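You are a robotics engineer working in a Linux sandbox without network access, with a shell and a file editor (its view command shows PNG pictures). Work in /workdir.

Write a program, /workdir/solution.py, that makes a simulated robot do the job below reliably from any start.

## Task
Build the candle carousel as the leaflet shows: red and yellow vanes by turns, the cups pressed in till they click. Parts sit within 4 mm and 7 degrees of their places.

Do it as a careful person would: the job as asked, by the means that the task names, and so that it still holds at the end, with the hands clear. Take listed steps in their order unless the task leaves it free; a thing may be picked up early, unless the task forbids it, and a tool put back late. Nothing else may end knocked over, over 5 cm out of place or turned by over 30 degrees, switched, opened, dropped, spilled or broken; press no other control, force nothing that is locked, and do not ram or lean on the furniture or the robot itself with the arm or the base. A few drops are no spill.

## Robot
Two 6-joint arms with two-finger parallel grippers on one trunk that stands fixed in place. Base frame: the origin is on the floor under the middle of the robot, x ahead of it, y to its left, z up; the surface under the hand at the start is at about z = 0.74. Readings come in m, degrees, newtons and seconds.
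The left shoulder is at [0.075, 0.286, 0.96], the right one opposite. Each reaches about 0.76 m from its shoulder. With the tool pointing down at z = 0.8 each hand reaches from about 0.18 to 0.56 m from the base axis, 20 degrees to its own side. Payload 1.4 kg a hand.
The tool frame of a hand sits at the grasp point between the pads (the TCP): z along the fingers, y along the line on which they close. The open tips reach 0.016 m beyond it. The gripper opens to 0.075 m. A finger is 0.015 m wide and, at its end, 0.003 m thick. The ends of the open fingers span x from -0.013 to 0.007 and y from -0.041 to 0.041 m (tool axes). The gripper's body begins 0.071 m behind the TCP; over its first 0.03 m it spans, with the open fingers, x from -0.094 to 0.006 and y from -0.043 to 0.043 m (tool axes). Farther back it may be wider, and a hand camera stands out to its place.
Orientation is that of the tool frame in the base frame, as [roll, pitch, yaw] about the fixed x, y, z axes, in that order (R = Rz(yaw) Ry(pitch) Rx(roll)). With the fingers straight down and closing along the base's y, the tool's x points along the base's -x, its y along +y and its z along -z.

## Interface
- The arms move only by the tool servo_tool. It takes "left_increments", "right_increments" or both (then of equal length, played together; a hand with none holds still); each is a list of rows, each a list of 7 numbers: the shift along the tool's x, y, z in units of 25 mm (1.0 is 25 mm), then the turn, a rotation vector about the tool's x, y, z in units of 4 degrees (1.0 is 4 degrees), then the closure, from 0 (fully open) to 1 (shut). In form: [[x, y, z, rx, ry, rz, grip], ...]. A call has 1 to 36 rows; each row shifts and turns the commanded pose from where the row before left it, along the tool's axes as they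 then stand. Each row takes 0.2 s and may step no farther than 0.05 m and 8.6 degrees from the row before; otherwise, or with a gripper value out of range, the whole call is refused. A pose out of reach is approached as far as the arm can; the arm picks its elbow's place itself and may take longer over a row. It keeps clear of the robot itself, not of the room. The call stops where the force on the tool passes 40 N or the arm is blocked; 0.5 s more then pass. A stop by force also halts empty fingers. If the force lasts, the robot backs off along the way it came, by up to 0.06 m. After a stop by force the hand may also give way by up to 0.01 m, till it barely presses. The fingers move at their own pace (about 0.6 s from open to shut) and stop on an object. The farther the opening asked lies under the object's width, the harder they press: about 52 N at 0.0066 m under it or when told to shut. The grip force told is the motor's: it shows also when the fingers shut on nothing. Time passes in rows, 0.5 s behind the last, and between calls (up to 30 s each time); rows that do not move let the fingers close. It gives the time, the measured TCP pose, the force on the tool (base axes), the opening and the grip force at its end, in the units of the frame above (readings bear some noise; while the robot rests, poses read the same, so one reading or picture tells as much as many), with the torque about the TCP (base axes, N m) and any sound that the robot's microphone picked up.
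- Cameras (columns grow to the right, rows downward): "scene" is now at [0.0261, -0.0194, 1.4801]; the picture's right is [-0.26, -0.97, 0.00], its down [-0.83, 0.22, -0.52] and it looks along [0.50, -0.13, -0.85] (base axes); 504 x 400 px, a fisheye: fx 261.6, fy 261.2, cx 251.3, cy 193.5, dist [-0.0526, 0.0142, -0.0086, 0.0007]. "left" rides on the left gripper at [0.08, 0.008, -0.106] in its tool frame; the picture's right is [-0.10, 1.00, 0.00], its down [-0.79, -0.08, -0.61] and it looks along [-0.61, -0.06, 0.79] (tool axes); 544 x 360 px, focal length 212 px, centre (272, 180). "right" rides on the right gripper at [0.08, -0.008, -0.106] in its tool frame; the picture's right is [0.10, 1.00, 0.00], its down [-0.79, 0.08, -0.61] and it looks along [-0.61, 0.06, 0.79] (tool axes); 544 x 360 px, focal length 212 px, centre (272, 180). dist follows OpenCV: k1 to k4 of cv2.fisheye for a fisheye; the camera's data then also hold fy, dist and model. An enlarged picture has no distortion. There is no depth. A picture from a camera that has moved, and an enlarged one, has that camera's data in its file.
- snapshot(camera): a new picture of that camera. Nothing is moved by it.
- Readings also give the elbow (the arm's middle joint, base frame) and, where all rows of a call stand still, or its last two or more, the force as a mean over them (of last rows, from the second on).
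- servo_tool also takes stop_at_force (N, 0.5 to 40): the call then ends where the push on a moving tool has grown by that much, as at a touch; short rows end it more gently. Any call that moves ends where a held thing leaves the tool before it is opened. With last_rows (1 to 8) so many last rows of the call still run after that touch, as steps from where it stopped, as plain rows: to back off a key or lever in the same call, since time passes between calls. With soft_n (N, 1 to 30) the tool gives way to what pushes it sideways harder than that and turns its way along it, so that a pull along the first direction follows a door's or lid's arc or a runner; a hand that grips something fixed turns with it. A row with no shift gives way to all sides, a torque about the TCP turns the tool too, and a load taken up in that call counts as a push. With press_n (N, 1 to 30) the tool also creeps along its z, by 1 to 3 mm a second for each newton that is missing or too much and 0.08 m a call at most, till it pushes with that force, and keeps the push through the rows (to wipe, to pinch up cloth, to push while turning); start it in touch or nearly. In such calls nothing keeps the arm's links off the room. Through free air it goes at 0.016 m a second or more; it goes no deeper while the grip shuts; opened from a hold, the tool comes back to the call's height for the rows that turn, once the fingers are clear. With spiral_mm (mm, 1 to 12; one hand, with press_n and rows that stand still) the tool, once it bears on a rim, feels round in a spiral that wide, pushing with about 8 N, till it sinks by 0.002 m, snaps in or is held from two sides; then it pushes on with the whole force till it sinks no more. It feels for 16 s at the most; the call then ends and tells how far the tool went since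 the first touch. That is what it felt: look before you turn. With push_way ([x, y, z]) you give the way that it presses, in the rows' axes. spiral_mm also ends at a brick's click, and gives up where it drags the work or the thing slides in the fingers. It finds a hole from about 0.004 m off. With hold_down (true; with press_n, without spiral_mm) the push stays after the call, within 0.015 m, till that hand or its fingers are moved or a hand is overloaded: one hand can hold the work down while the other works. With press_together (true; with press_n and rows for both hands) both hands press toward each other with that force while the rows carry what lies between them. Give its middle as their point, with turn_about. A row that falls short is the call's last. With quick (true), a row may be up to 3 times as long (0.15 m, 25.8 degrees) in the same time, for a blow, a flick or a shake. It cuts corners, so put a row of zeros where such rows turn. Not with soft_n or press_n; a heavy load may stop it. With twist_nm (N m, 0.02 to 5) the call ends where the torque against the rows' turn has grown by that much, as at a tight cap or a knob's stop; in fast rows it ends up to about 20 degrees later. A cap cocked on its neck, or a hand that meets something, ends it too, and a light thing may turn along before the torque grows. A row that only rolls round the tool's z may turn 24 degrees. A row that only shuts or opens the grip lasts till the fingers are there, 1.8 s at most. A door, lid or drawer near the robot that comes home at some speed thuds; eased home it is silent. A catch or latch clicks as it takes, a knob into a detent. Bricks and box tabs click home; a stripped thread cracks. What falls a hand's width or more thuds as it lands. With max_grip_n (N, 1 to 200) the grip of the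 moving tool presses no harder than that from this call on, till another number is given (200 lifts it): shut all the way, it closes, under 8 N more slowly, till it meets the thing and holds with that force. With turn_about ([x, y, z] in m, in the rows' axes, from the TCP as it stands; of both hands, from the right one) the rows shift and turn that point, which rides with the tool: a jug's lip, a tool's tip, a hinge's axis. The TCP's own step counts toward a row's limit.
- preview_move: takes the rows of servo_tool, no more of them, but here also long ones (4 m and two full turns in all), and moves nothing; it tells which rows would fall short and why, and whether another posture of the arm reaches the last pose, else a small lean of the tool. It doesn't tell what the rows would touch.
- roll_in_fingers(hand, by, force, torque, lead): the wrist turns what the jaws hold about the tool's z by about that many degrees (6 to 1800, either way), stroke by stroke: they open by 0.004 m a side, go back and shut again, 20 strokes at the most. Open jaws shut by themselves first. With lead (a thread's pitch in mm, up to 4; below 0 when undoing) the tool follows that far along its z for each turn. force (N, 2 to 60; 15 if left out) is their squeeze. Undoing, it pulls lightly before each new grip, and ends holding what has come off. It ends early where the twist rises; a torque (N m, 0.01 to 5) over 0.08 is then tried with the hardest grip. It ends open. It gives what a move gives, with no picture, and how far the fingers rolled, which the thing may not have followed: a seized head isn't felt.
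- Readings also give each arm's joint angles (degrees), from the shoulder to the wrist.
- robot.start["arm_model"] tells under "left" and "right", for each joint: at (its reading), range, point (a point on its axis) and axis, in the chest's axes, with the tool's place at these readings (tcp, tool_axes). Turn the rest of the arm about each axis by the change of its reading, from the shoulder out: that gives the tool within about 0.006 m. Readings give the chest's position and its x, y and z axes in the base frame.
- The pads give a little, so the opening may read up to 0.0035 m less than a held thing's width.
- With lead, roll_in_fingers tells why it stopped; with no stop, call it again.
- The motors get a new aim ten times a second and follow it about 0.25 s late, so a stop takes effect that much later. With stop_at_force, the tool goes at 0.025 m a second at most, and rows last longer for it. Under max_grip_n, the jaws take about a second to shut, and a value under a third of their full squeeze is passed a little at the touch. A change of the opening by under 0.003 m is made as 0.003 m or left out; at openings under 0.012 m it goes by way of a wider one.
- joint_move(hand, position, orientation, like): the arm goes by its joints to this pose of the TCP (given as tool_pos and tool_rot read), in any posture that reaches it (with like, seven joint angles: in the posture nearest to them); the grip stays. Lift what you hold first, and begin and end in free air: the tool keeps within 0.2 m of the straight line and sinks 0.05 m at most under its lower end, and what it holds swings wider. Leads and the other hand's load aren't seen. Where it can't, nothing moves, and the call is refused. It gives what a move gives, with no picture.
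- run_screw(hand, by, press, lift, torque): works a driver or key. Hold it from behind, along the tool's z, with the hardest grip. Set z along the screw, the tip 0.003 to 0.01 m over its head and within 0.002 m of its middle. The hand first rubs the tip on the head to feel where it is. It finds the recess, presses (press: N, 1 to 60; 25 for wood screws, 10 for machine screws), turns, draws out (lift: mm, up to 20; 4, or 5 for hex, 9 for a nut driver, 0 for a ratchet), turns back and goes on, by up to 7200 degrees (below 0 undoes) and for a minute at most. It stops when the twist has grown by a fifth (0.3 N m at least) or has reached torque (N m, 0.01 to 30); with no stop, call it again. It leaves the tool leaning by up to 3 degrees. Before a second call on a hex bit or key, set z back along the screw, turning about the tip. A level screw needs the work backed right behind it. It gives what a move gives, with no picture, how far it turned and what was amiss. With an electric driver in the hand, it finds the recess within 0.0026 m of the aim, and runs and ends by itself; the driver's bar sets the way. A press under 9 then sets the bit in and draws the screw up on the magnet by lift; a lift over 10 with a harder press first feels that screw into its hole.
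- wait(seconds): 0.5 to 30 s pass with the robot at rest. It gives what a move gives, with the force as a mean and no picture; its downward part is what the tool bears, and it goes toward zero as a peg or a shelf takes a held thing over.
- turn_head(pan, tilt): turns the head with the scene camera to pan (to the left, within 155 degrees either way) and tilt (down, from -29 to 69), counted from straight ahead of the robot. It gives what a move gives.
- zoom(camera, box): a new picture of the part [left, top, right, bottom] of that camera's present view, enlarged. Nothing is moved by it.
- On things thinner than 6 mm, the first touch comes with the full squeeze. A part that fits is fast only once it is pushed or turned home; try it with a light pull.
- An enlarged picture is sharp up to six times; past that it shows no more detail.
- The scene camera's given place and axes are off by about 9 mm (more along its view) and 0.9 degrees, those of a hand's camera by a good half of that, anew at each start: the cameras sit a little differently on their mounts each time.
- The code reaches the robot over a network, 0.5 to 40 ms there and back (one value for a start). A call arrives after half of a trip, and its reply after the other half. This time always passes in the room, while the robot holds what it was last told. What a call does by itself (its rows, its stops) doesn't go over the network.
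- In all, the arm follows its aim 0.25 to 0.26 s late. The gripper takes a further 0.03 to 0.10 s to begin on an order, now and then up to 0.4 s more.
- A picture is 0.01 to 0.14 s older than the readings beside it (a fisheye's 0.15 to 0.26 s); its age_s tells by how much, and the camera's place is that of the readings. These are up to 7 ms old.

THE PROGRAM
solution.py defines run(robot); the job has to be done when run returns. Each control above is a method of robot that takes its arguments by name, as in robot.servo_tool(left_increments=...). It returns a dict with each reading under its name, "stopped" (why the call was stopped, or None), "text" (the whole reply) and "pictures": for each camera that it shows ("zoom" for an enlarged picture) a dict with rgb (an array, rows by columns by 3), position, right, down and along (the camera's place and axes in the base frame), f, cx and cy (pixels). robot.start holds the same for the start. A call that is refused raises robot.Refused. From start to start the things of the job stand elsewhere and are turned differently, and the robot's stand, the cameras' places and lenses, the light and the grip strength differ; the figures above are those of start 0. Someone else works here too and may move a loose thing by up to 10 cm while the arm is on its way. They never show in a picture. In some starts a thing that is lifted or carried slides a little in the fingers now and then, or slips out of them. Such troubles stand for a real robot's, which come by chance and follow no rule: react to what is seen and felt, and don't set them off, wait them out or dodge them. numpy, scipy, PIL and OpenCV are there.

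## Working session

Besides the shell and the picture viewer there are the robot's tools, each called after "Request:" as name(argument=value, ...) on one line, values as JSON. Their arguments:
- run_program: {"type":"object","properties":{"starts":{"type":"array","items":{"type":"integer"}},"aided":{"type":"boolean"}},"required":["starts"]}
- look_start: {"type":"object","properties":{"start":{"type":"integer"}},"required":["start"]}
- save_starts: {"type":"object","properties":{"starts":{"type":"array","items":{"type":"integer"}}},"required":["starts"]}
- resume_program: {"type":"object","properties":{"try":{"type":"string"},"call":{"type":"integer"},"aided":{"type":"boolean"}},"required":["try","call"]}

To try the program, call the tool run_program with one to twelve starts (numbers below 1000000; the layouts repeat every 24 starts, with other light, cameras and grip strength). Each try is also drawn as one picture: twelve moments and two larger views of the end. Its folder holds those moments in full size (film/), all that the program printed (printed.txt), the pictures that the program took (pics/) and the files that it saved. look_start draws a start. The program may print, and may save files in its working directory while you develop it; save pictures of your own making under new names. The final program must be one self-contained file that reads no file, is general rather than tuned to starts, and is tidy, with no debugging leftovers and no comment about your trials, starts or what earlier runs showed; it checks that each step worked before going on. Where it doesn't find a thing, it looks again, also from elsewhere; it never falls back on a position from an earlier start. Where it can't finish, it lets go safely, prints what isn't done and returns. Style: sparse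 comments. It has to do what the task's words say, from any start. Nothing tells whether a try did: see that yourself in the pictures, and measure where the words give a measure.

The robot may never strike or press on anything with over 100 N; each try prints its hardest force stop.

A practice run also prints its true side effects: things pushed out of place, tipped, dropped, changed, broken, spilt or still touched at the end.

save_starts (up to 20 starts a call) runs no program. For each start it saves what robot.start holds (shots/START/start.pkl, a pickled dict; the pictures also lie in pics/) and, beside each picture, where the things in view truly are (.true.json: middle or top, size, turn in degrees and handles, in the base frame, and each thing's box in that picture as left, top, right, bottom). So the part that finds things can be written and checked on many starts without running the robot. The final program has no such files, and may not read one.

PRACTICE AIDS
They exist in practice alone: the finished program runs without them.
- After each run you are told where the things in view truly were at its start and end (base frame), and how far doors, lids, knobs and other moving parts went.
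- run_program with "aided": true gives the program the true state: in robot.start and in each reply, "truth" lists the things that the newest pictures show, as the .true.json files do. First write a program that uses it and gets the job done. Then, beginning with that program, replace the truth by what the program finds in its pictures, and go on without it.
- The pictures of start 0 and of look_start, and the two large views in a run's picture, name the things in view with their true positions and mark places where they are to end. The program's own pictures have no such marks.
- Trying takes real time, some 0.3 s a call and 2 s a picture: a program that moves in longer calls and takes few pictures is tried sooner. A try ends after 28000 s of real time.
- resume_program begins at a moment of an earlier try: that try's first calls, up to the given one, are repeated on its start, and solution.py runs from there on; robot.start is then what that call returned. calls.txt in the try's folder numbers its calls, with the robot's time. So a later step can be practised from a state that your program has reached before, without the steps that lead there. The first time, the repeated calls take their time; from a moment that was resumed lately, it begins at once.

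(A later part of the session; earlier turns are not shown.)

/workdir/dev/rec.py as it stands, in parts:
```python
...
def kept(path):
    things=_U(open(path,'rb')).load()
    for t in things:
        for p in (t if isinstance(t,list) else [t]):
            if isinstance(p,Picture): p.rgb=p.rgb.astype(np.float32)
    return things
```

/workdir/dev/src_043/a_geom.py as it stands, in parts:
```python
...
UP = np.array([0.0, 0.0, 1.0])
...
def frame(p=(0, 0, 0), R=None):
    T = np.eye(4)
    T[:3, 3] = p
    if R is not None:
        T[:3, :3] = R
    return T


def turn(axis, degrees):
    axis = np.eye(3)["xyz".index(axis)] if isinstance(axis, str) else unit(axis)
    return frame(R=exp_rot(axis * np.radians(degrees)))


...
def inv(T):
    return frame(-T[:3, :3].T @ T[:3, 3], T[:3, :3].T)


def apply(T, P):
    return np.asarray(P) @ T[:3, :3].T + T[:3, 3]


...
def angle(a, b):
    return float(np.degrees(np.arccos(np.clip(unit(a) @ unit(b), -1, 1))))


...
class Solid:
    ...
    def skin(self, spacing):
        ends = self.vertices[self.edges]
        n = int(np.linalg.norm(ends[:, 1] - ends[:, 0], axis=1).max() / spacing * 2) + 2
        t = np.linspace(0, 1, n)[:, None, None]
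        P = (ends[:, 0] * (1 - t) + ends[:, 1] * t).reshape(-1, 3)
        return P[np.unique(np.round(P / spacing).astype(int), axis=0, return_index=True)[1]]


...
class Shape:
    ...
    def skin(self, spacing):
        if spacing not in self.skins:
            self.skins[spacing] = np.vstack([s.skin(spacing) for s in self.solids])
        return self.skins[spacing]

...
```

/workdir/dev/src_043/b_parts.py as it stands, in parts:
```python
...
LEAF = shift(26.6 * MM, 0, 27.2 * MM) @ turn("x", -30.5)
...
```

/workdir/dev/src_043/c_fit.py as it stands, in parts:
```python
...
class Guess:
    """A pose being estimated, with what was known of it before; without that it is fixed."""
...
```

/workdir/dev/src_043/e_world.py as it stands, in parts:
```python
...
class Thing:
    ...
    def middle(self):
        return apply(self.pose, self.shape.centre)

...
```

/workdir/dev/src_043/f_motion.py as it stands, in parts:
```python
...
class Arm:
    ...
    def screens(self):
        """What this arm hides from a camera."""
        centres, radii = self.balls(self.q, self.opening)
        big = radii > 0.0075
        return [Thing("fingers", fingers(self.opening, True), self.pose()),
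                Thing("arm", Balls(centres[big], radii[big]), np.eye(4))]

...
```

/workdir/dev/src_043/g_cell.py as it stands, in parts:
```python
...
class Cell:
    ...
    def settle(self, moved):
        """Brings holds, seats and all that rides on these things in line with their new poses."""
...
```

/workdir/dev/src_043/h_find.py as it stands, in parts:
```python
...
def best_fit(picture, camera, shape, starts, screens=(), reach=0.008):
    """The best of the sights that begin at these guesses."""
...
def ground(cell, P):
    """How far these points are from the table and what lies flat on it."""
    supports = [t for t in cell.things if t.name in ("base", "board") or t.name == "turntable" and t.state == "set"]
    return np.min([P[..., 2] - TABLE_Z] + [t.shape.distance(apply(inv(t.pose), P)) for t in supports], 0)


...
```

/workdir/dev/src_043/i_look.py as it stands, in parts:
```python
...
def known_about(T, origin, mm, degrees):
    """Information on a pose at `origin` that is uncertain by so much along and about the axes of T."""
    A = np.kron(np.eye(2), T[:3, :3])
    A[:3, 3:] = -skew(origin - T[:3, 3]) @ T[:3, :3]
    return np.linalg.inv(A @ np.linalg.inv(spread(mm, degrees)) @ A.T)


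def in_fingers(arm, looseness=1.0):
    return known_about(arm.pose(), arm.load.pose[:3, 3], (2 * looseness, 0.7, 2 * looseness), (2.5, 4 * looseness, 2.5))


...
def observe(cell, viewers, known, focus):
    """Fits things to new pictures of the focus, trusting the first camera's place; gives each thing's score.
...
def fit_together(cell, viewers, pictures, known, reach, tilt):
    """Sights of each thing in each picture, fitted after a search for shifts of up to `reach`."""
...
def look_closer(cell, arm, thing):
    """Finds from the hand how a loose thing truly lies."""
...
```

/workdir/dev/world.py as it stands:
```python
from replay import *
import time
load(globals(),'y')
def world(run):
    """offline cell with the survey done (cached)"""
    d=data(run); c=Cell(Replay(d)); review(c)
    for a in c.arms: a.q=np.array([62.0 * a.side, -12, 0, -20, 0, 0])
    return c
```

```bash
cd /workdir/dev; cat replay.py | head -40; cat > t_flip.py <<'E'
from world import *
import world as W,glob,sys,re
FLIP=LEAF@turn("x",180)@inv(LEAF)
def closer(f):
    cell,arm,thing,picture=kept(f)
    if not thing.kind or thing.kind.family!='vane': return
    holder=thing.holder
    arm.picture=lambda focus:picture
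    W.note=lambda *a,**k:None
    try: look_closer(cell,arm,thing)
    except Trouble: return
    camera=Guess(arm.camera()); screens=cell.screens(camera.pose[:3,3],thing.middle(),thing.shape.radius,[thing])
    out=[]
    for pose in (thing.pose,thing.pose@FLIP):
        s=best_fit(picture,camera,thing.shape,[Guess(pose,known_about(frame(thing.middle()),pose[:3,3],[6,6,4],6))],screens,0.004)
        stem=s.solid==0
        low=ground(cell,apply(s.body.pose,thing.shape.skin(.004))).min()
        out.append('%.2f gain %4.0f stem %.2f/%3d low %5.1f up %4.0f'%(s.score,s.gain,s.support[stem].mean() if stem.any() else 0,stem.sum(),low*1000,angle(s.body.pose[:3,2],UP)))
    print(f.split('/')[-2],f.split('/')[-1][:5],'board' if thing.holder else 'loose',' | '.join(out),flush=True)
for r in sys.argv[1:]:
    for f in sorted(glob.glob('/workdir/runs/%s*/k*_closer.pkl'%r)): closer(f)
E
python3 t_flip.py 044 042 2>&1 | grep loose
```

```text
from tools import *
class Replay:
    """offline robot: zooms come from the recording with the nearest box, else are resampled from the tiles"""
    def __init__(s,d):
        s.start=d['start']; s.d=d; s.Z=[(np.array(l[1]['box']),p[1]) for l,p in zip([l for l in d['L'] if l[0]=='zoom'],[p for p in d['P'] if 'dist' not in p[1]]) if l[1]['camera']=='scene']
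        s.state=[l[2] for l in d['L'] if l[0]=='turn_head'][0]; s.full=[p[1] for p in d['P'] if 'dist' in p[1]][0]; s.n=0
    def servo_tool(s,**k): return s.state
    def turn_head(s,**k): return s.state
    def snapshot(s,**k): return {'pictures':{'scene':s.full}}
    def zoom(s,camera,box):
        b=np.array(box); s.n+=1
        def cost(z):
            c=z[0]; m=(b[:2]+b[2:])/2; out=max(0,*(c[:2]-m+min(22,(b[2]-b[0])/2.5)),*(m-c[2:]+min(22,(b[2]-b[0])/2.5)))
            return out*10+abs((c[2]-c[0])-(b[2]-b[0]))*.5+.1*np.abs(c-b).max()
        return {'pictures':{'zoom':min(s.Z,key=cost)[1]}}
def truths(d): return list({(t['name'],tuple(t['centre'])):t for p in d['P'] for t in p[3] or []}.values())
044_start29 k0676 loose 0.75 gain  339 stem 0.72/ 79 low   3.6 up  150 | 0.82 gain  377 stem 0.80/ 74 low   4.5 up   29
044_start29 k0836 loose 0.68 gain  200 stem 0.59/ 99 low   0.4 up  147 | 0.52 gain   83 stem 0.26/ 66 low  -7.9 up   33
044_start29 k0991 loose 0.57 gain  164 stem 0.61/115 low   0.3 up   42 | 0.30 gain  -32 stem 0.14/106 low   1.6 up  138
044_start29 k1056 loose 0.71 gain  260 stem 0.56/ 81 low  -2.3 up   53 | 0.54 gain  127 stem 0.19/ 83 low  -2.0 up  127
044_start29 k1118 loose 0.73 gain  294 stem 0.73/118 low  -0.7 up   42 | 0.46 gain   72 stem 0.33/103 low  -2.9 up  134
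044_start77 k0756 loose 0.78 gain  367 stem 0.84/ 84 low   2.0 up  149 | 0.82 gain  386 stem 0.82/ 80 low   4.4 up   29
044_start77 k0903 loose 0.71 gain  263 stem 0.61/ 38 low  -1.1 up   90 | 0.60 gain  219 stem 0.33/ 65 low   0.0 up   91
044_start77 k0997 loose 0.68 gain  210 stem 0.72/ 96 low  -2.0 up   42 | 0.45 gain   59 stem 0.17/ 90 low  -1.3 up  137
044_start77 k1059 loose 0.67 gain  256 stem 0.63/103 low  -1.8 up   53 | 0.55 gain  140 stem 0.27/ 87 low  -0.8 up  128
044_start77 k1083 loose 0.79 gain  281 stem 0.82/101 low  -1.3 up   42 | 0.61 gain  143 stem 0.48/ 89 low  -3.3 up  137
042_start48 k0634 loose 0.71 gain  298 stem 0.66/ 42 low   2.3 up   41 | 0.56 gain  205 stem 0.35/ 66 low   2.9 up  137
042_start48 k0734 loose 0.72 gain  254 stem 0.72/ 96 low   2.2 up   42 | 0.37 gain   12 stem 0.14/112 low   3.1 up  139
042_start48 k0902 loose 0.78 gain  208 stem 0.73/ 62 low   2.1 up   83 | 0.52 gain   97 stem 0.18/ 86 low   1.5 up   97
042_start49 k0618 loose 0.77 gain  355 stem 0.81/119 low   2.7 up   11 | 0.49 gain  110 stem 0.32/106 low   5.6 up  168
042_start51 k0803 loose 0.71 gain  296 stem 0.55/ 41 low   7.5 up   41 | 0.58 gain  208 stem 0.15/ 65 low   8.8 up  139
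042_start51 k0896 loose 0.68 gain  251 stem 0.68/118 low   2.4 up   42 | 0.45 gain   72 stem 0.34/106 low   2.6 up  137
042_start52 k0770 loose 0.73 gain  307 stem 0.73/118 low   2.8 up   43 | 0.49 gain  104 stem 0.36/103 low   1.6 up  138
042_start52 k0954 loose 0.79 gain  302 stem 0.81/109 low   2.1 up   42 | 0.77 gain  226 stem 0.73/ 86 low   0.9 up  137
042_start54 k0737 loose 0.82 gain  274 stem 0.87/ 94 low   3.1 up   43 | 0.75 gain  213 stem 0.74/ 87 low   1.2 up  138
042_start54 k0924 loose 0.76 gain  246 stem 0.77/102 low   1.7 up   42 | 0.62 gain  142 stem 0.47/ 88 low   0.3 up  137
042_start54 k1033 loose 0.80 gain  363 stem 0.84/114 low   1.4 up   41 | 0.40 gain   33 stem 0.16/111 low   2.9 up  138
042_start55 k1153 loose 0.74 gain  243 stem 0.74/ 88 low   0.7 up   42 | 0.40 gain   27 stem 0.19/ 78 low  -1.0 up  138
042_start55 k1194 loose 0.73 gain  232 stem 0.77/ 99 low  -0.1 up   42 | 0.50 gain   83 stem 0.42/ 87 low   0.3 up  137
042_start57 k0895 loose 0.71 gain  228 stem 0.68/130 low   0.8 up   54 | 0.32 gain  -18 stem 0.11/132 low   3.7 up  126
042_start57 k0965 loose 0.80 gain  341 stem 0.78/ 29 low   2.5 up   31 | 0.70 gain  298 stem 0.40/ 50 low   5.3 up  149
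042_start59 k0948 loose 0.93 gain  426 stem 0.92/121 low   4.5 up   42 | 0.53 gain  115 stem 0.16/109 low   5.0 up  138
042_start59 k0973 loose 0.70 gain  239 stem 0.69/117 low   2.8 up   42 | 0.43 gain   48 stem 0.38/103 low  -0.7 up  134
042_start61 k0680 loose 0.79 gain  287 stem 0.81/101 low   6.1 up   44 | 0.68 gain  196 stem 0.58/ 86 low   5.7 up  136
042_start61 k0872 loose 0.79 gain  333 stem 0.82/ 30 low  -0.5 up   31 | 0.72 gain  309 stem 0.49/ 42 low   2.1 up  149
042_start63 k0697 loose 0.77 gain  328 stem 0.80/116 low   3.2 up   43 | 0.67 gain  194 stem 0.60/ 83 low   3.3 up  137
042_start63 k0874 loose 0.90 gain  453 stem 0.85/ 73 low   3.6 up   42 | 0.85 gain  428 stem 0.70/ 81 low   5.6 up  139
042_start91 k0799 loose 0.77 gain  273 stem 0.85/100 low   3.6 up   43 | 0.67 gain  176 stem 0.69/ 76 low   2.6 up  138
```

```bash
cd /workdir; cat src/f_motion.py
```

```text
# ---------------------------------------------------------------- moving an arm

class Trouble(Exception):
    """A step didn't work; the message says which."""


def between(A, B, t):
    return nudge(A, gap(B, A) * t)


def leaning(yaw, lean, roll=0.0):
    """The tool pointing down, leant toward `yaw` with its camera beneath, then rolled about the fingers."""
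    return turn("z", yaw) @ turn("y", -lean) @ frame(R=np.diag([-1.0, 1, -1])) @ turn("z", roll)


class Arm:
    SWEEP = np.radians([0.55, 0.55, 0.45, 0.28, 0.2, 0.13])
    SWIVEL_PLAY = 0.14
    FRICTION = np.array([0.34, 0.75, 0.5, 0.45, 0.4, 0.25])
    STIFFNESS = np.radians([80, 80, 80, 10, 10, 10])

    def __init__(self, cell, hand):
        self.cell, self.hand, self.side = cell, hand, 1 if hand == "left" else -1
        start = cell.reply
        self.model = ArmModel(start["arm_model"][hand], frame(start["chest position"], np.array(start["chest axes"]).T))
        self.model.limits[0] = sorted(self.side * np.array([-80, 100]))
        self.model.limits[2, 0] = -68
        self.aim = self.reading = tool_reading(start, hand)
        self.q = self.model.angles(self.reading)
        self.rest = np.array([62.0 * self.side, -12, 0, -20, 0, 0])
        self.opening = self.asked = FULL_OPENING
        self.view = lens_of(start["pictures"][hand])
        self.mount = self.told_mount = inv(self.reading) @ camera_pose(self.view)
        self.gains = np.ones(3)
        self.load = self.hold = self.width = None
        self.sag, self.aim_lost, self.failures = np.zeros(6), False, []

    def read(self, reply):
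        self.reading = tool_reading(reply, self.hand)
        self.opening = reply[self.hand + "_opening"]
        self.force = np.array(reply[self.hand + "_contact_force"])
        q = self.model.angles(self.reading)
        if np.isfinite(q).all():
            q[0] = np.clip(self.q[0], q[0] - self.SWIVEL_PLAY, q[0] + self.SWIVEL_PLAY)
            self.q = q
        if self.load:
            self.load.pose = self.pose() @ self.hold

    def pose(self):
        return self.model.true_pose(self.q)

    def camera(self):
        return self.pose() @ self.mount

    def balls(self, q, opening, load=None, flare=0.0):
        """Centres and radii of the balls that fill the arm, and those of a load given as (shape, hold).
        `flare` makes room for the hand to lean by so many radians about the TCP."""
        frames, (hand, radii) = self.model.frames(q), hand_balls(opening, self.hand)
        radii = radii + flare * np.maximum(-hand.reshape(-1, len(radii), 3)[0, :, 2], 0)
        sets = [(frames[i], b[:, :3], b[:, 3]) for i, b in LINK_BALLS.items()] + [(frames[-1], hand, radii)]
        if load:
            skin = apply(load[1], load[0].skin(max(0.006, load[0].radius / 8)))
            sets.append((frames[-1], skin, np.zeros(len(skin))))
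        return np.concatenate([carry(T, P) for T, P, _ in sets], -2), np.concatenate([r for _, _, r in sets])

    def holding(self):
        """Whether the fingers are as far apart as the load is wide; their pads give a little."""
        return self.opening > max(self.width - 0.007, 0.5 * self.width)

    def carried(self):
        return (self.load.shape, self.hold) if self.load else None

    def clearance(self, q, opening, load=None, skip=(), mate=True, flare=0.0):
        centres, radii = self.balls(np.atleast_2d(q), opening, load, flare)
        things = [t for t in self.cell.things if t is not self.load and t not in skip]
        least = clearance(centres, radii, things)
        own = len(LINK_BALLS[1]) + 3
        body = (body_distance(centres[:, own:] - self.model.errors[6:9] * MM) - radii[own:]).min(1)
        least = np.minimum(least, np.where(body < 0, body, FAR))
        if mate:
            other = self.cell.other(self)
            least = np.minimum(least, ball_gaps(centres, radii, *other.balls(other.q, other.opening)) - 0.01)
        return least

    def sweep(self, step):
        return np.linalg.norm(step * self.SWEEP, axis=-1)

    def rows(self, poses, pace):
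        rows = []
        for T in poses:
            start, step = self.aim, gap(T, self.aim)
            n = int(max(np.linalg.norm(step[:3]) / pace, np.linalg.norm(step[3:]) / 0.145)) + 1
            for i in range(n):
                before, self.aim = self.aim, T if i == n - 1 else between(start, T, (i + 1) / n)
                step = inv(before) @ self.aim
                rows.append([*(step[:3, 3] / 0.025), *(np.degrees(log_rot(step[:3, :3])) / 4), 1 - self.asked / FULL_OPENING])
        return np.array(rows).tolist()

    def play(self, joints, pace=0.048, **options):
        """Commands these joint angles in turn; tells why the arm stopped short, if it did."""
        poses = self.model.pose(np.clip(joints, *self.model.limits.T)) if len(joints) else [self.aim]
        rows = self.rows(poses, pace)
        for i in range(0, len(rows), 36):
            reply = self.cell.call("servo_tool", **{self.hand + "_increments": rows[i:i + 36]}, **options)
            if reply["stopped"] or "out of reach" in reply["text"]:
                self.aim, self.aim_lost = self.reading, True
                return reply["stopped"] or "out of reach"
        return None

    def follow(self, legs, force=None):
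        """Takes the joints along each leg; the command leads them by their sag and, the way they go, by their friction.
        In touch, `force` is what the load's foot is to push with besides."""
        senses = [np.clip((leg[-1] - leg[0]) / 0.2, -1, 1) for leg in legs]
        sag = self.sag if force is None else self.sag + self.give(force)
        joints = [leg[1:] + sag + 0.8 * self.FRICTION * sense for leg, sense in zip(legs, senses)]
        taken_up = sag + 0.6 * self.FRICTION * senses[0]
        if (np.abs(taken_up - self.lead()) > self.FRICTION).any():
            joints.insert(0, [self.q + taken_up])
        why = self.play(np.vstack(joints))
        lead, moved = self.lead(), self.q - legs[-1][0]
        if not why and force is None and self.push() < 3.5:
            self.sag += 0.25 * (np.abs(moved) > 0.2) * (lead - 0.8 * self.FRICTION * np.sign(moved) - self.sag)
            self.sag = np.clip(self.sag, lead - self.FRICTION, lead + self.FRICTION)
        return why

    def give(self, force, q=None, point=None):
        """By how many degrees the joints give when a point, unless told the load's foot or the TCP, pushes with that force."""
        if q is None:
            q, point = self.q, (self.load.pose if self.load else self.pose())[:3, 3]
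        return force @ self.model.jacobian(q, point)[..., :3, :] / self.STIFFNESS

    def lead(self):
        return np.nan_to_num(self.model.angles(self.aim) - self.q)

    def push(self):
        return float(np.linalg.norm(self.force))

    def regain_aim(self):
        """After a stop the command is known only roughly; a move by the joints to where the arm is sets it afresh."""
        reply, hand = self.cell.reply, self.hand
        try:
            self.cell.call("joint_move", hand=hand, position=reply[hand + "_tool_pos"], orientation=reply[hand + "_tool_rot"],
                           like=reply[hand + "_joint angles"])
        except self.cell.robot.Refused:
            return
        self.aim, self.sag, self.aim_lost = tool_reading(reply, hand), np.zeros(6), False

    def plan(self, goal, margin, fenced=False, grace=0.0):
        """A clear way to the goal, or None; a fenced one keeps low over the middle of the table.
        Within `grace` of its ends it need be no clearer than they are."""
        opening, load = max(self.opening, self.asked * (not self.load)), self.carried()
        ends = np.array([self.q, goal])
        tools = self.model.true_pose(ends)
        places = tools[:, :3, 3]
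        lo = np.minimum(places.min(0) - 0.01, [0.34, -0.48, 0])
        hi = np.maximum(places.max(0) + [0.01, 0.01, 0.06], [0.64, 0.48, 0.92])

        def room(q):
            P = self.model.true_pose(q)[:, :3, 3]
            outside = np.maximum(lo - P, P - hi).max(1) * fenced
            return np.minimum(self.clearance(q, opening, load), FAR - outside)

        at_ends = room(ends)

        def clear_between(a, b):
            q = np.linspace(a, b, int(self.sweep(b - a) / 0.012) + 2)
            need = (at_ends - 0.002 + 0.12 * np.maximum(self.sweep(q[:, None] - ends) - grace, 0)).min(1)
            return bool((room(q) >= np.minimum(need, margin)).all())

        if clear_between(*ends):
            return ends
        exits = self.model.joints_for(np.vstack([T for d in (0.03, 0.07) for T in (tools @ shift(z=-d), shift(z=d) @ tools)]))
        exits = exits[self.model.room(exits) > 2]
        for count in (30, 120):
            t = np.clip(self.cell.random.uniform(-0.4, 1.4, (8 * count, 1)), 0, 1)
            nodes = ends[0] * (1 - t) + ends[1] * t
            nodes += (self.cell.random.normal(size=nodes.shape) * [14, 16, 16, 22, 20, 20] + [0, -14, 0, 0, 0, 0]) \
                * self.cell.random.uniform(0.2, 1.6, t.shape)
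            nodes = nodes[self.model.room(nodes) > 4][:3 * count]
            way = route(*ends, np.vstack([exits, nodes[room(nodes) > margin + 0.005][:count]]), clear_between, self.sweep)
            if way is not None:
                return way
        return None

    def travel(self, goal, margin=0.022):
        """Goes to the joint angles along a way that is clear."""
        if np.isnan(goal).any():
            raise Trouble(f"the {self.hand} hand doesn't reach that far")
        if self.aim_lost and self.clearance(self.q, self.opening, self.carried())[0] > 0.008:
            self.regain_aim()
        for terms in [(margin, True)] * bool(self.load) + [(margin, False), (margin, False, 0.06), (margin / 2, False, 0.06)]:
            way = self.plan(goal, *terms)
            if way is not None:
                break
        else:
            raise Trouble(f"no clear way for the {self.hand} arm")
        legs = []
        for a, b in zip(way, way[1:]):
            T = self.model.pose(np.linspace(a, b, 200))
            shifts = np.linalg.norm(np.diff(T[:, :3, 3], axis=0), axis=1)
            turned = np.linalg.norm(np.diff(T[:, :3, :3], axis=0), axis=(1, 2)) / np.sqrt(2)
            done = np.concatenate([[0], np.cumsum(np.maximum(shifts / 0.042, np.degrees(turned) / 7.6))])
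            marks = np.interp(np.linspace(0, done[-1], int(done[-1]) + 2), done, np.linspace(0, 1, 200))
            legs.append(a + np.append(marks, [1.0] * (len(legs) < len(way) - 2))[:, None] * (b - a))
        why = self.follow(legs)
        if why:
            raise Trouble(f"the {self.hand} arm was stopped on its way ({why})")

    def ease(self):
        """Takes the push off whatever the hand bears on."""
        for _ in range(3):
            if self.push() > 3.5:
                self.play([self.q + self.sag], 0.03)

    def leg(self, T, point, start=None):
        """Joint angles along which a point of the tool goes straight to where it is at the true pose T."""
        now = (self.pose() if start is None else start) @ frame(point)
        left = gap(T @ frame(point), now)
        left[3:] *= np.linalg.norm(left[3:]) > np.radians(0.8)
        n = int(max(np.linalg.norm(left[:3]) / 0.008, np.linalg.norm(left[3:]) / 0.06)) + 3 - (start is not None)
        leg = self.model.joints_for(np.array([nudge(now, left * i / n) for i in range(n + 1)]) @ frame(-point))
        if self.model.room(leg).min() < -1:
            raise Trouble(f"the {self.hand} hand doesn't reach that far")
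        return leg + self.q - self.model.joints_for(self.pose())

    def step(self, T, point=np.zeros(3), force=None, limit=8.0):
        why = self.follow([self.leg(T, point)], force)
        if why or self.push() > limit:
            self.ease()
            raise Trouble(f"the {self.hand} hand was stopped ({why or 'it met something'})")

    def reach(self, T, tolerance, axes=np.eye(3), tries=6, point=np.zeros(3)):
        """Closes in on the true pose T till a point of the tool is within so many mm along the axes."""
        for i in range(tries + 1):
            left = gap(T @ frame(point), self.pose() @ frame(point))
            if (np.abs(left[:3] @ axes) / MM < tolerance).all() and np.linalg.norm(left[3:]) < np.radians(1.2):
                return True
            if i < tries:
                self.step(T, point)
        return False

    def glide(self, T, stride=0.02):
        """Goes straight to the true pose T, setting itself right after each stride."""
        start = self.pose()
        n = int(np.linalg.norm(T[:3, 3] - start[:3, 3]) / stride) + 1
        for i in range(n):
            self.step(between(start, T, (i + 1) / n))

    def retreat(self):
        """Leaves whatever the hand is near, by the clearest of a few short moves."""
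        self.ease()
        for _ in range(5):
            now, load = self.pose(), self.carried()
            if self.clearance(self.q, self.opening, load)[0] > 0.012:
                return
            ways = unit([UP, -now[:3, 2], UP - now[:3, 2], UP - 0.3 * now[:3, 2]])
            q = self.model.joints_for(np.array([[shift(*(way * d)) @ now for way in ways] for d in (0.006, 0.012, 0.024)]))
            able = np.nonzero(self.model.room(q).min(0) > 0)[0]
            if not len(able):
                return
            clear = [self.clearance(q[:, i], self.opening, load).mean() + 0.005 * (i == (load is None)) for i in able]
            self.glide(shift(*(0.024 * ways[able[np.argmax(clear)]])) @ now, 0.013)

    def picture(self, points):
        """An enlarged picture from the hand that holds these points."""
        P, view = apply(inv(self.camera()), points), self.view
        pixels = P[:, :2] / np.maximum(P[:, 2:], 0.02) * view["f"] + [view["cx"], view["cy"]]
        return Picture(self.cell.enlarge(self.hand, view, pixels), self.gains, self.reading @ self.told_mount)

    def screens(self):
        """What this arm hides from a camera."""
        centres, radii = self.balls(self.q, self.opening)
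        big = radii > 0.0075
        return [Thing("fingers", fingers(self.opening, True), self.pose()),
                Thing("arm", Balls(centres[big], radii[big]), np.eye(4))]

    def set_opening(self, opening, **options):
        self.asked = float(np.clip(opening, 0, FULL_OPENING))
        self.play([], **options)


def ball_gaps(centres, radii, others, other_radii):
    near = np.linalg.norm(others - np.clip(others, centres.min((0, 1)), centres.max((0, 1))), axis=1) < other_radii + 0.1
    least = np.full(len(centres), FAR + 0.01)
    if near.any():
        others, other_radii = others[near], other_radii[near]
        i, j = np.nonzero(((centres > others.min(0) - 0.15) & (centres < others.max(0) + 0.15)).all(-1))
        if len(i):
            np.minimum.at(least, i, (cdist(centres[i, j], others) - other_radii).min(1) - radii[j])
    return least
```

```bash
cd /workdir/dev; cat > t_flip2.py <<'E'
from world import *
import world as W,glob,sys,re
FLIP=LEAF@turn("x",180)@inv(LEAF)
def merit(sights): return sum(s.gain for s in sights), sum(len(s.points)*s.spacing for s in sights)
def obs(f):
    cell,viewers,known,focus,pics=kept(f)
    v=[t for t in known if t.kind and t.kind.family=='vane' and t.state=='held']
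    if not v: return
    v=v[0]
    if cell.head: cell.head.load=None
    for w,p in zip(viewers,pics): w.picture=lambda focus,p=p:p
    W.note=lambda *a,**k:None
    sc=observe(cell,viewers,known,focus)
    arm=[a for a in cell.arms if a.load is v][0]
    out=[]; t0=time.process_time()
    for flip in (np.eye(4),FLIP):
        before=v.pose; v.pose=v.pose@flip; cell.settle([v])
        k={t:(in_fingers(arm) if t is v else i) for t,i in known.items()}
        S=fit_together(cell,viewers,pics,k,0,0)
        S=[s for s in S if s.shape is v.shape]
        out.append((sum(s.gain for s in S),sum(len(s.points)*s.spacing for s in S),[round(s.score,2) for s in S],[int((s.solid==0).sum()) for s in S]))
        v.pose=before; cell.settle([v])
    d=(out[1][0]-out[0][0])
    print(f.split('/')[-2],f.split('/')[-1][:5],len(known),'d %5.0f rel %5.2f'%(d,d/max(out[0][1],out[1][1],1)),'%5.0f %5.0f'%(out[0][0],out[1][0]),out[0][2],out[1][2],out[0][3],out[1][3],'hold',fmt(inv(arm.hold)[:3,3]*1000),'%.1fs'%(time.process_time()-t0),flush=True)
for r in sys.argv[1:]:
    for f in sorted(glob.glob('/workdir/runs/%s*/k*_observe.pkl'%r)): obs(f)
E
(timeout 560 python3 t_flip2.py 044 042_start4 042_start51 042_start52 042_start54 > /tmp/f1.txt 2>&1 &  timeout 560 python3 t_flip2.py 042_start55 042_start57 042_start59 042_start6 042_start9 > /tmp/f2.txt 2>&1; wait); cat /tmp/f1.txt /tmp/f2.txt | wc -l;  cat /tmp/f1.txt /tmp/f2.txt | sort -k7,7gr | head -40
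```

```text
423
044_start77 k0794 2 d   328 rel  0.38   -11   317 [0.74, 0.12] [0.78, 0.69] [17, 149] [0, 151] hold [54.4 -3.0 28.7] 0.4s
044_start77 k0798 2 d   329 rel  0.36   -26   302 [0.67, 0.14] [0.76, 0.65] [20, 153] [0, 161] hold [53.9 -3.9 29.0] 0.4s
044_start29 k0715 2 d   278 rel  0.33    14   291 [0.67, 0.21] [0.7, 0.69] [13, 150] [39, 161] hold [57.1 -3.1 28.7] 0.4s
044_start29 k0721 2 d   272 rel  0.31    26   298 [0.71, 0.22] [0.72, 0.67] [15, 154] [37, 163] hold [56.5 -3.0 28.8] 0.4s
044_start29 k0733 2 d   288 rel  0.31    41   329 [0.7, 0.25] [0.74, 0.69] [7, 109] [37, 164] hold [55.2 -2.2 28.0] 0.4s
044_start77 k0786 1 d   330 rel  0.29   153   482 [0.63, 0.43] [0.71, 0.81] [14, 134] [0, 130] hold [54.2 -1.7 28.2] 0.2s
044_start77 k0810 2 d   259 rel  0.29    47   306 [0.69, 0.25] [0.73, 0.68] [6, 109] [0, 164] hold [53.3 -2.3 28.0] 0.5s
044_start29 k0708 1 d   272 rel  0.28   148   420 [0.65, 0.47] [0.66, 0.82] [10, 132] [31, 128] hold [55.7 -2.3 28.3] 0.2s
042_start91 k0788 1 d    84 rel  0.09  -201  -117 [0.17, 0.07] [0.21, 0.02] [143, 37] [44, 2] hold [69.3 -6.5 25.3] 0.2s
044_start77 k0772 1 d    98 rel  0.08   457   555 [0.63, 0.74] [0.74, 0.82] [54, 112] [75, 94] hold [-0.0 2.6 22.6] 0.2s
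044_start29 k0692 1 d    84 rel  0.07   400   485 [0.56, 0.77] [0.65, 0.84] [47, 77] [70, 67] hold [3.4 0.2 17.9] 0.2s
044_start29 k0687 1 d    64 rel  0.06   457   521 [0.8, 0.71] [0.86, 0.84] [78, 63] [66, 57] hold [3.1 -0.3 20.9] 0.2s
044_start77 k0767 1 d    73 rel  0.06   465   538 [0.79, 0.7] [0.87, 0.83] [88, 69] [74, 58] hold [2.8 -0.3 24.1] 0.2s
042_start57 k0977 1 d     4 rel  0.00   305   309 [0.75, 0.86] [0.73, 0.85] [21, 0] [37, 0] hold [11.0 0.1 32.4] 0.2s
042_start63 k0890 1 d   -10 rel -0.01   444   434 [0.88, 0.87] [0.84, 0.87] [63, 0] [71, 0] hold [3.1 -0.4 35.1] 0.2s
042_start91 k0905 1 d    -7 rel -0.01    45    38 [0.6, 0.25] [0.48, 0.32] [44, 127] [42, 97] hold [6.4 3.1 19.4] 0.2s
042_start91 k0938 1 d   -12 rel -0.01    84    73 [0.56, 0.25] [0.56, 0.12] [83, 87] [43, 22] hold [7.1 7.5 24.4] 0.2s
042_start91 k0972 2 d    -5 rel -0.01    53    48 [0.63, 0.33] [0.51, 0.38] [0, 113] [15, 157] hold [52.3 -4.5 28.9] 0.5s
042_start52 k1080 2 d   -17 rel -0.02    54    37 [0.65, 0.39] [0.45, 0.37] [6, 77] [68, 58] hold [11.3 0.2 34.4] 0.5s
042_start61 k0883 1 d   -16 rel -0.02   452   436 [0.85, 0.82] [0.8, 0.86] [21, 42] [37, 28] hold [8.5 0.1 32.8] 0.2s
042_start63 k0988 2 d   -17 rel -0.02   110    93 [0.65, 0.47] [0.39, 0.49] [9, 75] [70, 55] hold [10.3 0.3 34.0] 0.6s
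042_start91 k0951 1 d   -13 rel -0.02   -23   -36 [0.61, 0.18] [0.48, 0.21] [21, 147] [14, 153] hold [56.7 -3.1 29.2] 0.2s
042_start48 k0836 2 d   -27 rel -0.03    82    55 [0.62, 0.43] [0.3, 0.45] [7, 75] [55, 56] hold [11.0 0.1 35.2] 0.5s
042_start57 k0989 2 d   -28 rel -0.03   325   297 [0.66, 0.64] [0.65, 0.58] [19, 92] [37, 70] hold [11.1 -0.3 32.8] 0.4s
042_start61 k0910 2 d   -49 rel -0.04   370   321 [0.75, 0.56] [0.71, 0.49] [21, 60] [38, 49] hold [7.0 -0.1 32.2] 0.6s
042_start91 k1339 1 d   -32 rel -0.04  -114  -146 [0.38, 0.13] [0.23, 0.13] [24, 149] [24, 152] hold [72.6 -0.2 30.8] 0.2s
042_start54 k0752 1 d   -51 rel -0.05   218   167 [0.53, 0.6] [0.5, 0.59] [72, 141] [37, 115] hold [3.4 0.8 36.8] 0.2s
042_start55 k0817 1 d   -46 rel -0.05   230   184 [0.65, 0.48] [0.64, 0.48] [85, 119] [31, 113] hold [1.9 2.0 34.0] 0.3s
042_start57 k1001 2 d   -52 rel -0.05   275   223 [0.63, 0.61] [0.61, 0.47] [19, 60] [36, 71] hold [11.5 0.0 32.9] 0.5s
042_start61 k0980 2 d   -29 rel -0.05   140   111 [0.72, 0.57] [0.47, 0.56] [1, 73] [34, 57] hold [4.9 0.2 31.8] 0.5s
042_start51 k1011 2 d   -42 rel -0.06   205   163 [0.71, 0.68] [0.46, 0.64] [7, 67] [61, 55] hold [8.8 0.2 32.7] 0.6s
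042_start54 k1049 1 d   -52 rel -0.06    84    32 [0.22, 0.68] [0.22, 0.51] [122, 106] [0, 65] hold [-6.4 -4.7 28.5] 0.2s
042_start57 k0985 2 d   -66 rel -0.06   338   272 [0.68, 0.64] [0.65, 0.52] [19, 93] [36, 72] hold [11.3 -0.3 32.7] 0.5s
042_start61 k0896 2 d   -72 rel -0.06   384   312 [0.76, 0.55] [0.72, 0.46] [21, 94] [37, 50] hold [6.9 -0.3 32.1] 0.6s
042_start63 k0895 1 d   -83 rel -0.06   321   238 [0.77, 0.49] [0.66, 0.47] [81, 68] [50, 82] hold [2.4 0.8 35.9] 0.2s
042_start48 k0645 1 d   -66 rel -0.07   444   378 [0.83, 0.8] [0.76, 0.75] [33, 81] [54, 42] hold [7.2 0.1 33.9] 0.2s
042_start51 k0818 1 d   -74 rel -0.07   420   346 [0.74, 0.81] [0.7, 0.75] [20, 83] [39, 39] hold [8.5 0.3 38.2] 0.2s
042_start52 k0893 2 d   -61 rel -0.07   137    76 [0.69, 0.51] [0.34, 0.49] [12, 77] [72, 57] hold [9.8 0.3 35.2] 0.4s
042_start57 k1161 2 d   -39 rel -0.07   254   215 [0.96, 0.8] [0.31, 0.76] [0, 48] [19, 41] hold [7.6 0.4 30.6] 0.6s
042_start59 k0935 2 d   -48 rel -0.07   209   161 [0.64, 0.74] [0.47, 0.66] [0, 70] [43, 60] hold [9.1 0.4 34.8] 0.5s
```

```bash
cd /workdir; md5sum solution.py dev/solution_043.py; diff -rq src dev/src_043; head -c 600 runs/043_start77/calls.txt; echo; grep -il "thud" runs/043_*/calls.txt runs/04[24]_*/log.txt; grep -h "TEXT" runs/044_*/log.txt | cut -c1-200 | head -30
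```

```text
bc0a3f9842728a58d8f589162c60e845  solution.py
bc0a3f9842728a58d8f589162c60e845  dev/solution_043.py
1 2.6 s servo_tool
2 5.7 s servo_tool
3 6.9 s turn_head
4 6.9 s snapshot
5 6.9 s zoom
6 7.0 s zoom
7 7.0 s zoom
8 9.1 s zoom
9 9.8 s zoom
10 11.0 s zoom
11 17.9 s zoom
12 18.8 s zoom
13 21.1 s zoom
14 21.9 s zoom
15 24.0 s zoom
16 30.0 s zoom
17 30.4 s zoom
18 35.5 s servo_tool
19 36.5 s wait
20 36.5 s snapshot
21 41.4 s servo_tool
22 42.4 s wait
23 42.4 s snapshot
24 45.0 s servo_tool
25 46.0 s wait
26 46.0 s snapshot
27 48.8 s servo_tool
28 49.8 s wait
29 49.8 s snapshot
30 55.0 s servo_tool
31 56.0 s wait
32 56.0 s snapshot
33 58.5 s servo_tool
34 59.5 s wait
35 59.6 s snapshot
36 60.9 s se
runs/042_start91/log.txt
320 475/795 TEXT servo_tool heard: snap
371 547/913 TEXT servo_tool heard: snap
419 620/1058 TEXT servo_tool heard: snap
395 585/979 TEXT servo_tool heard: snap
438 650/1105 TEXT servo_tool heard: snap
503 752/1284 TEXT servo_tool heard: snap
```

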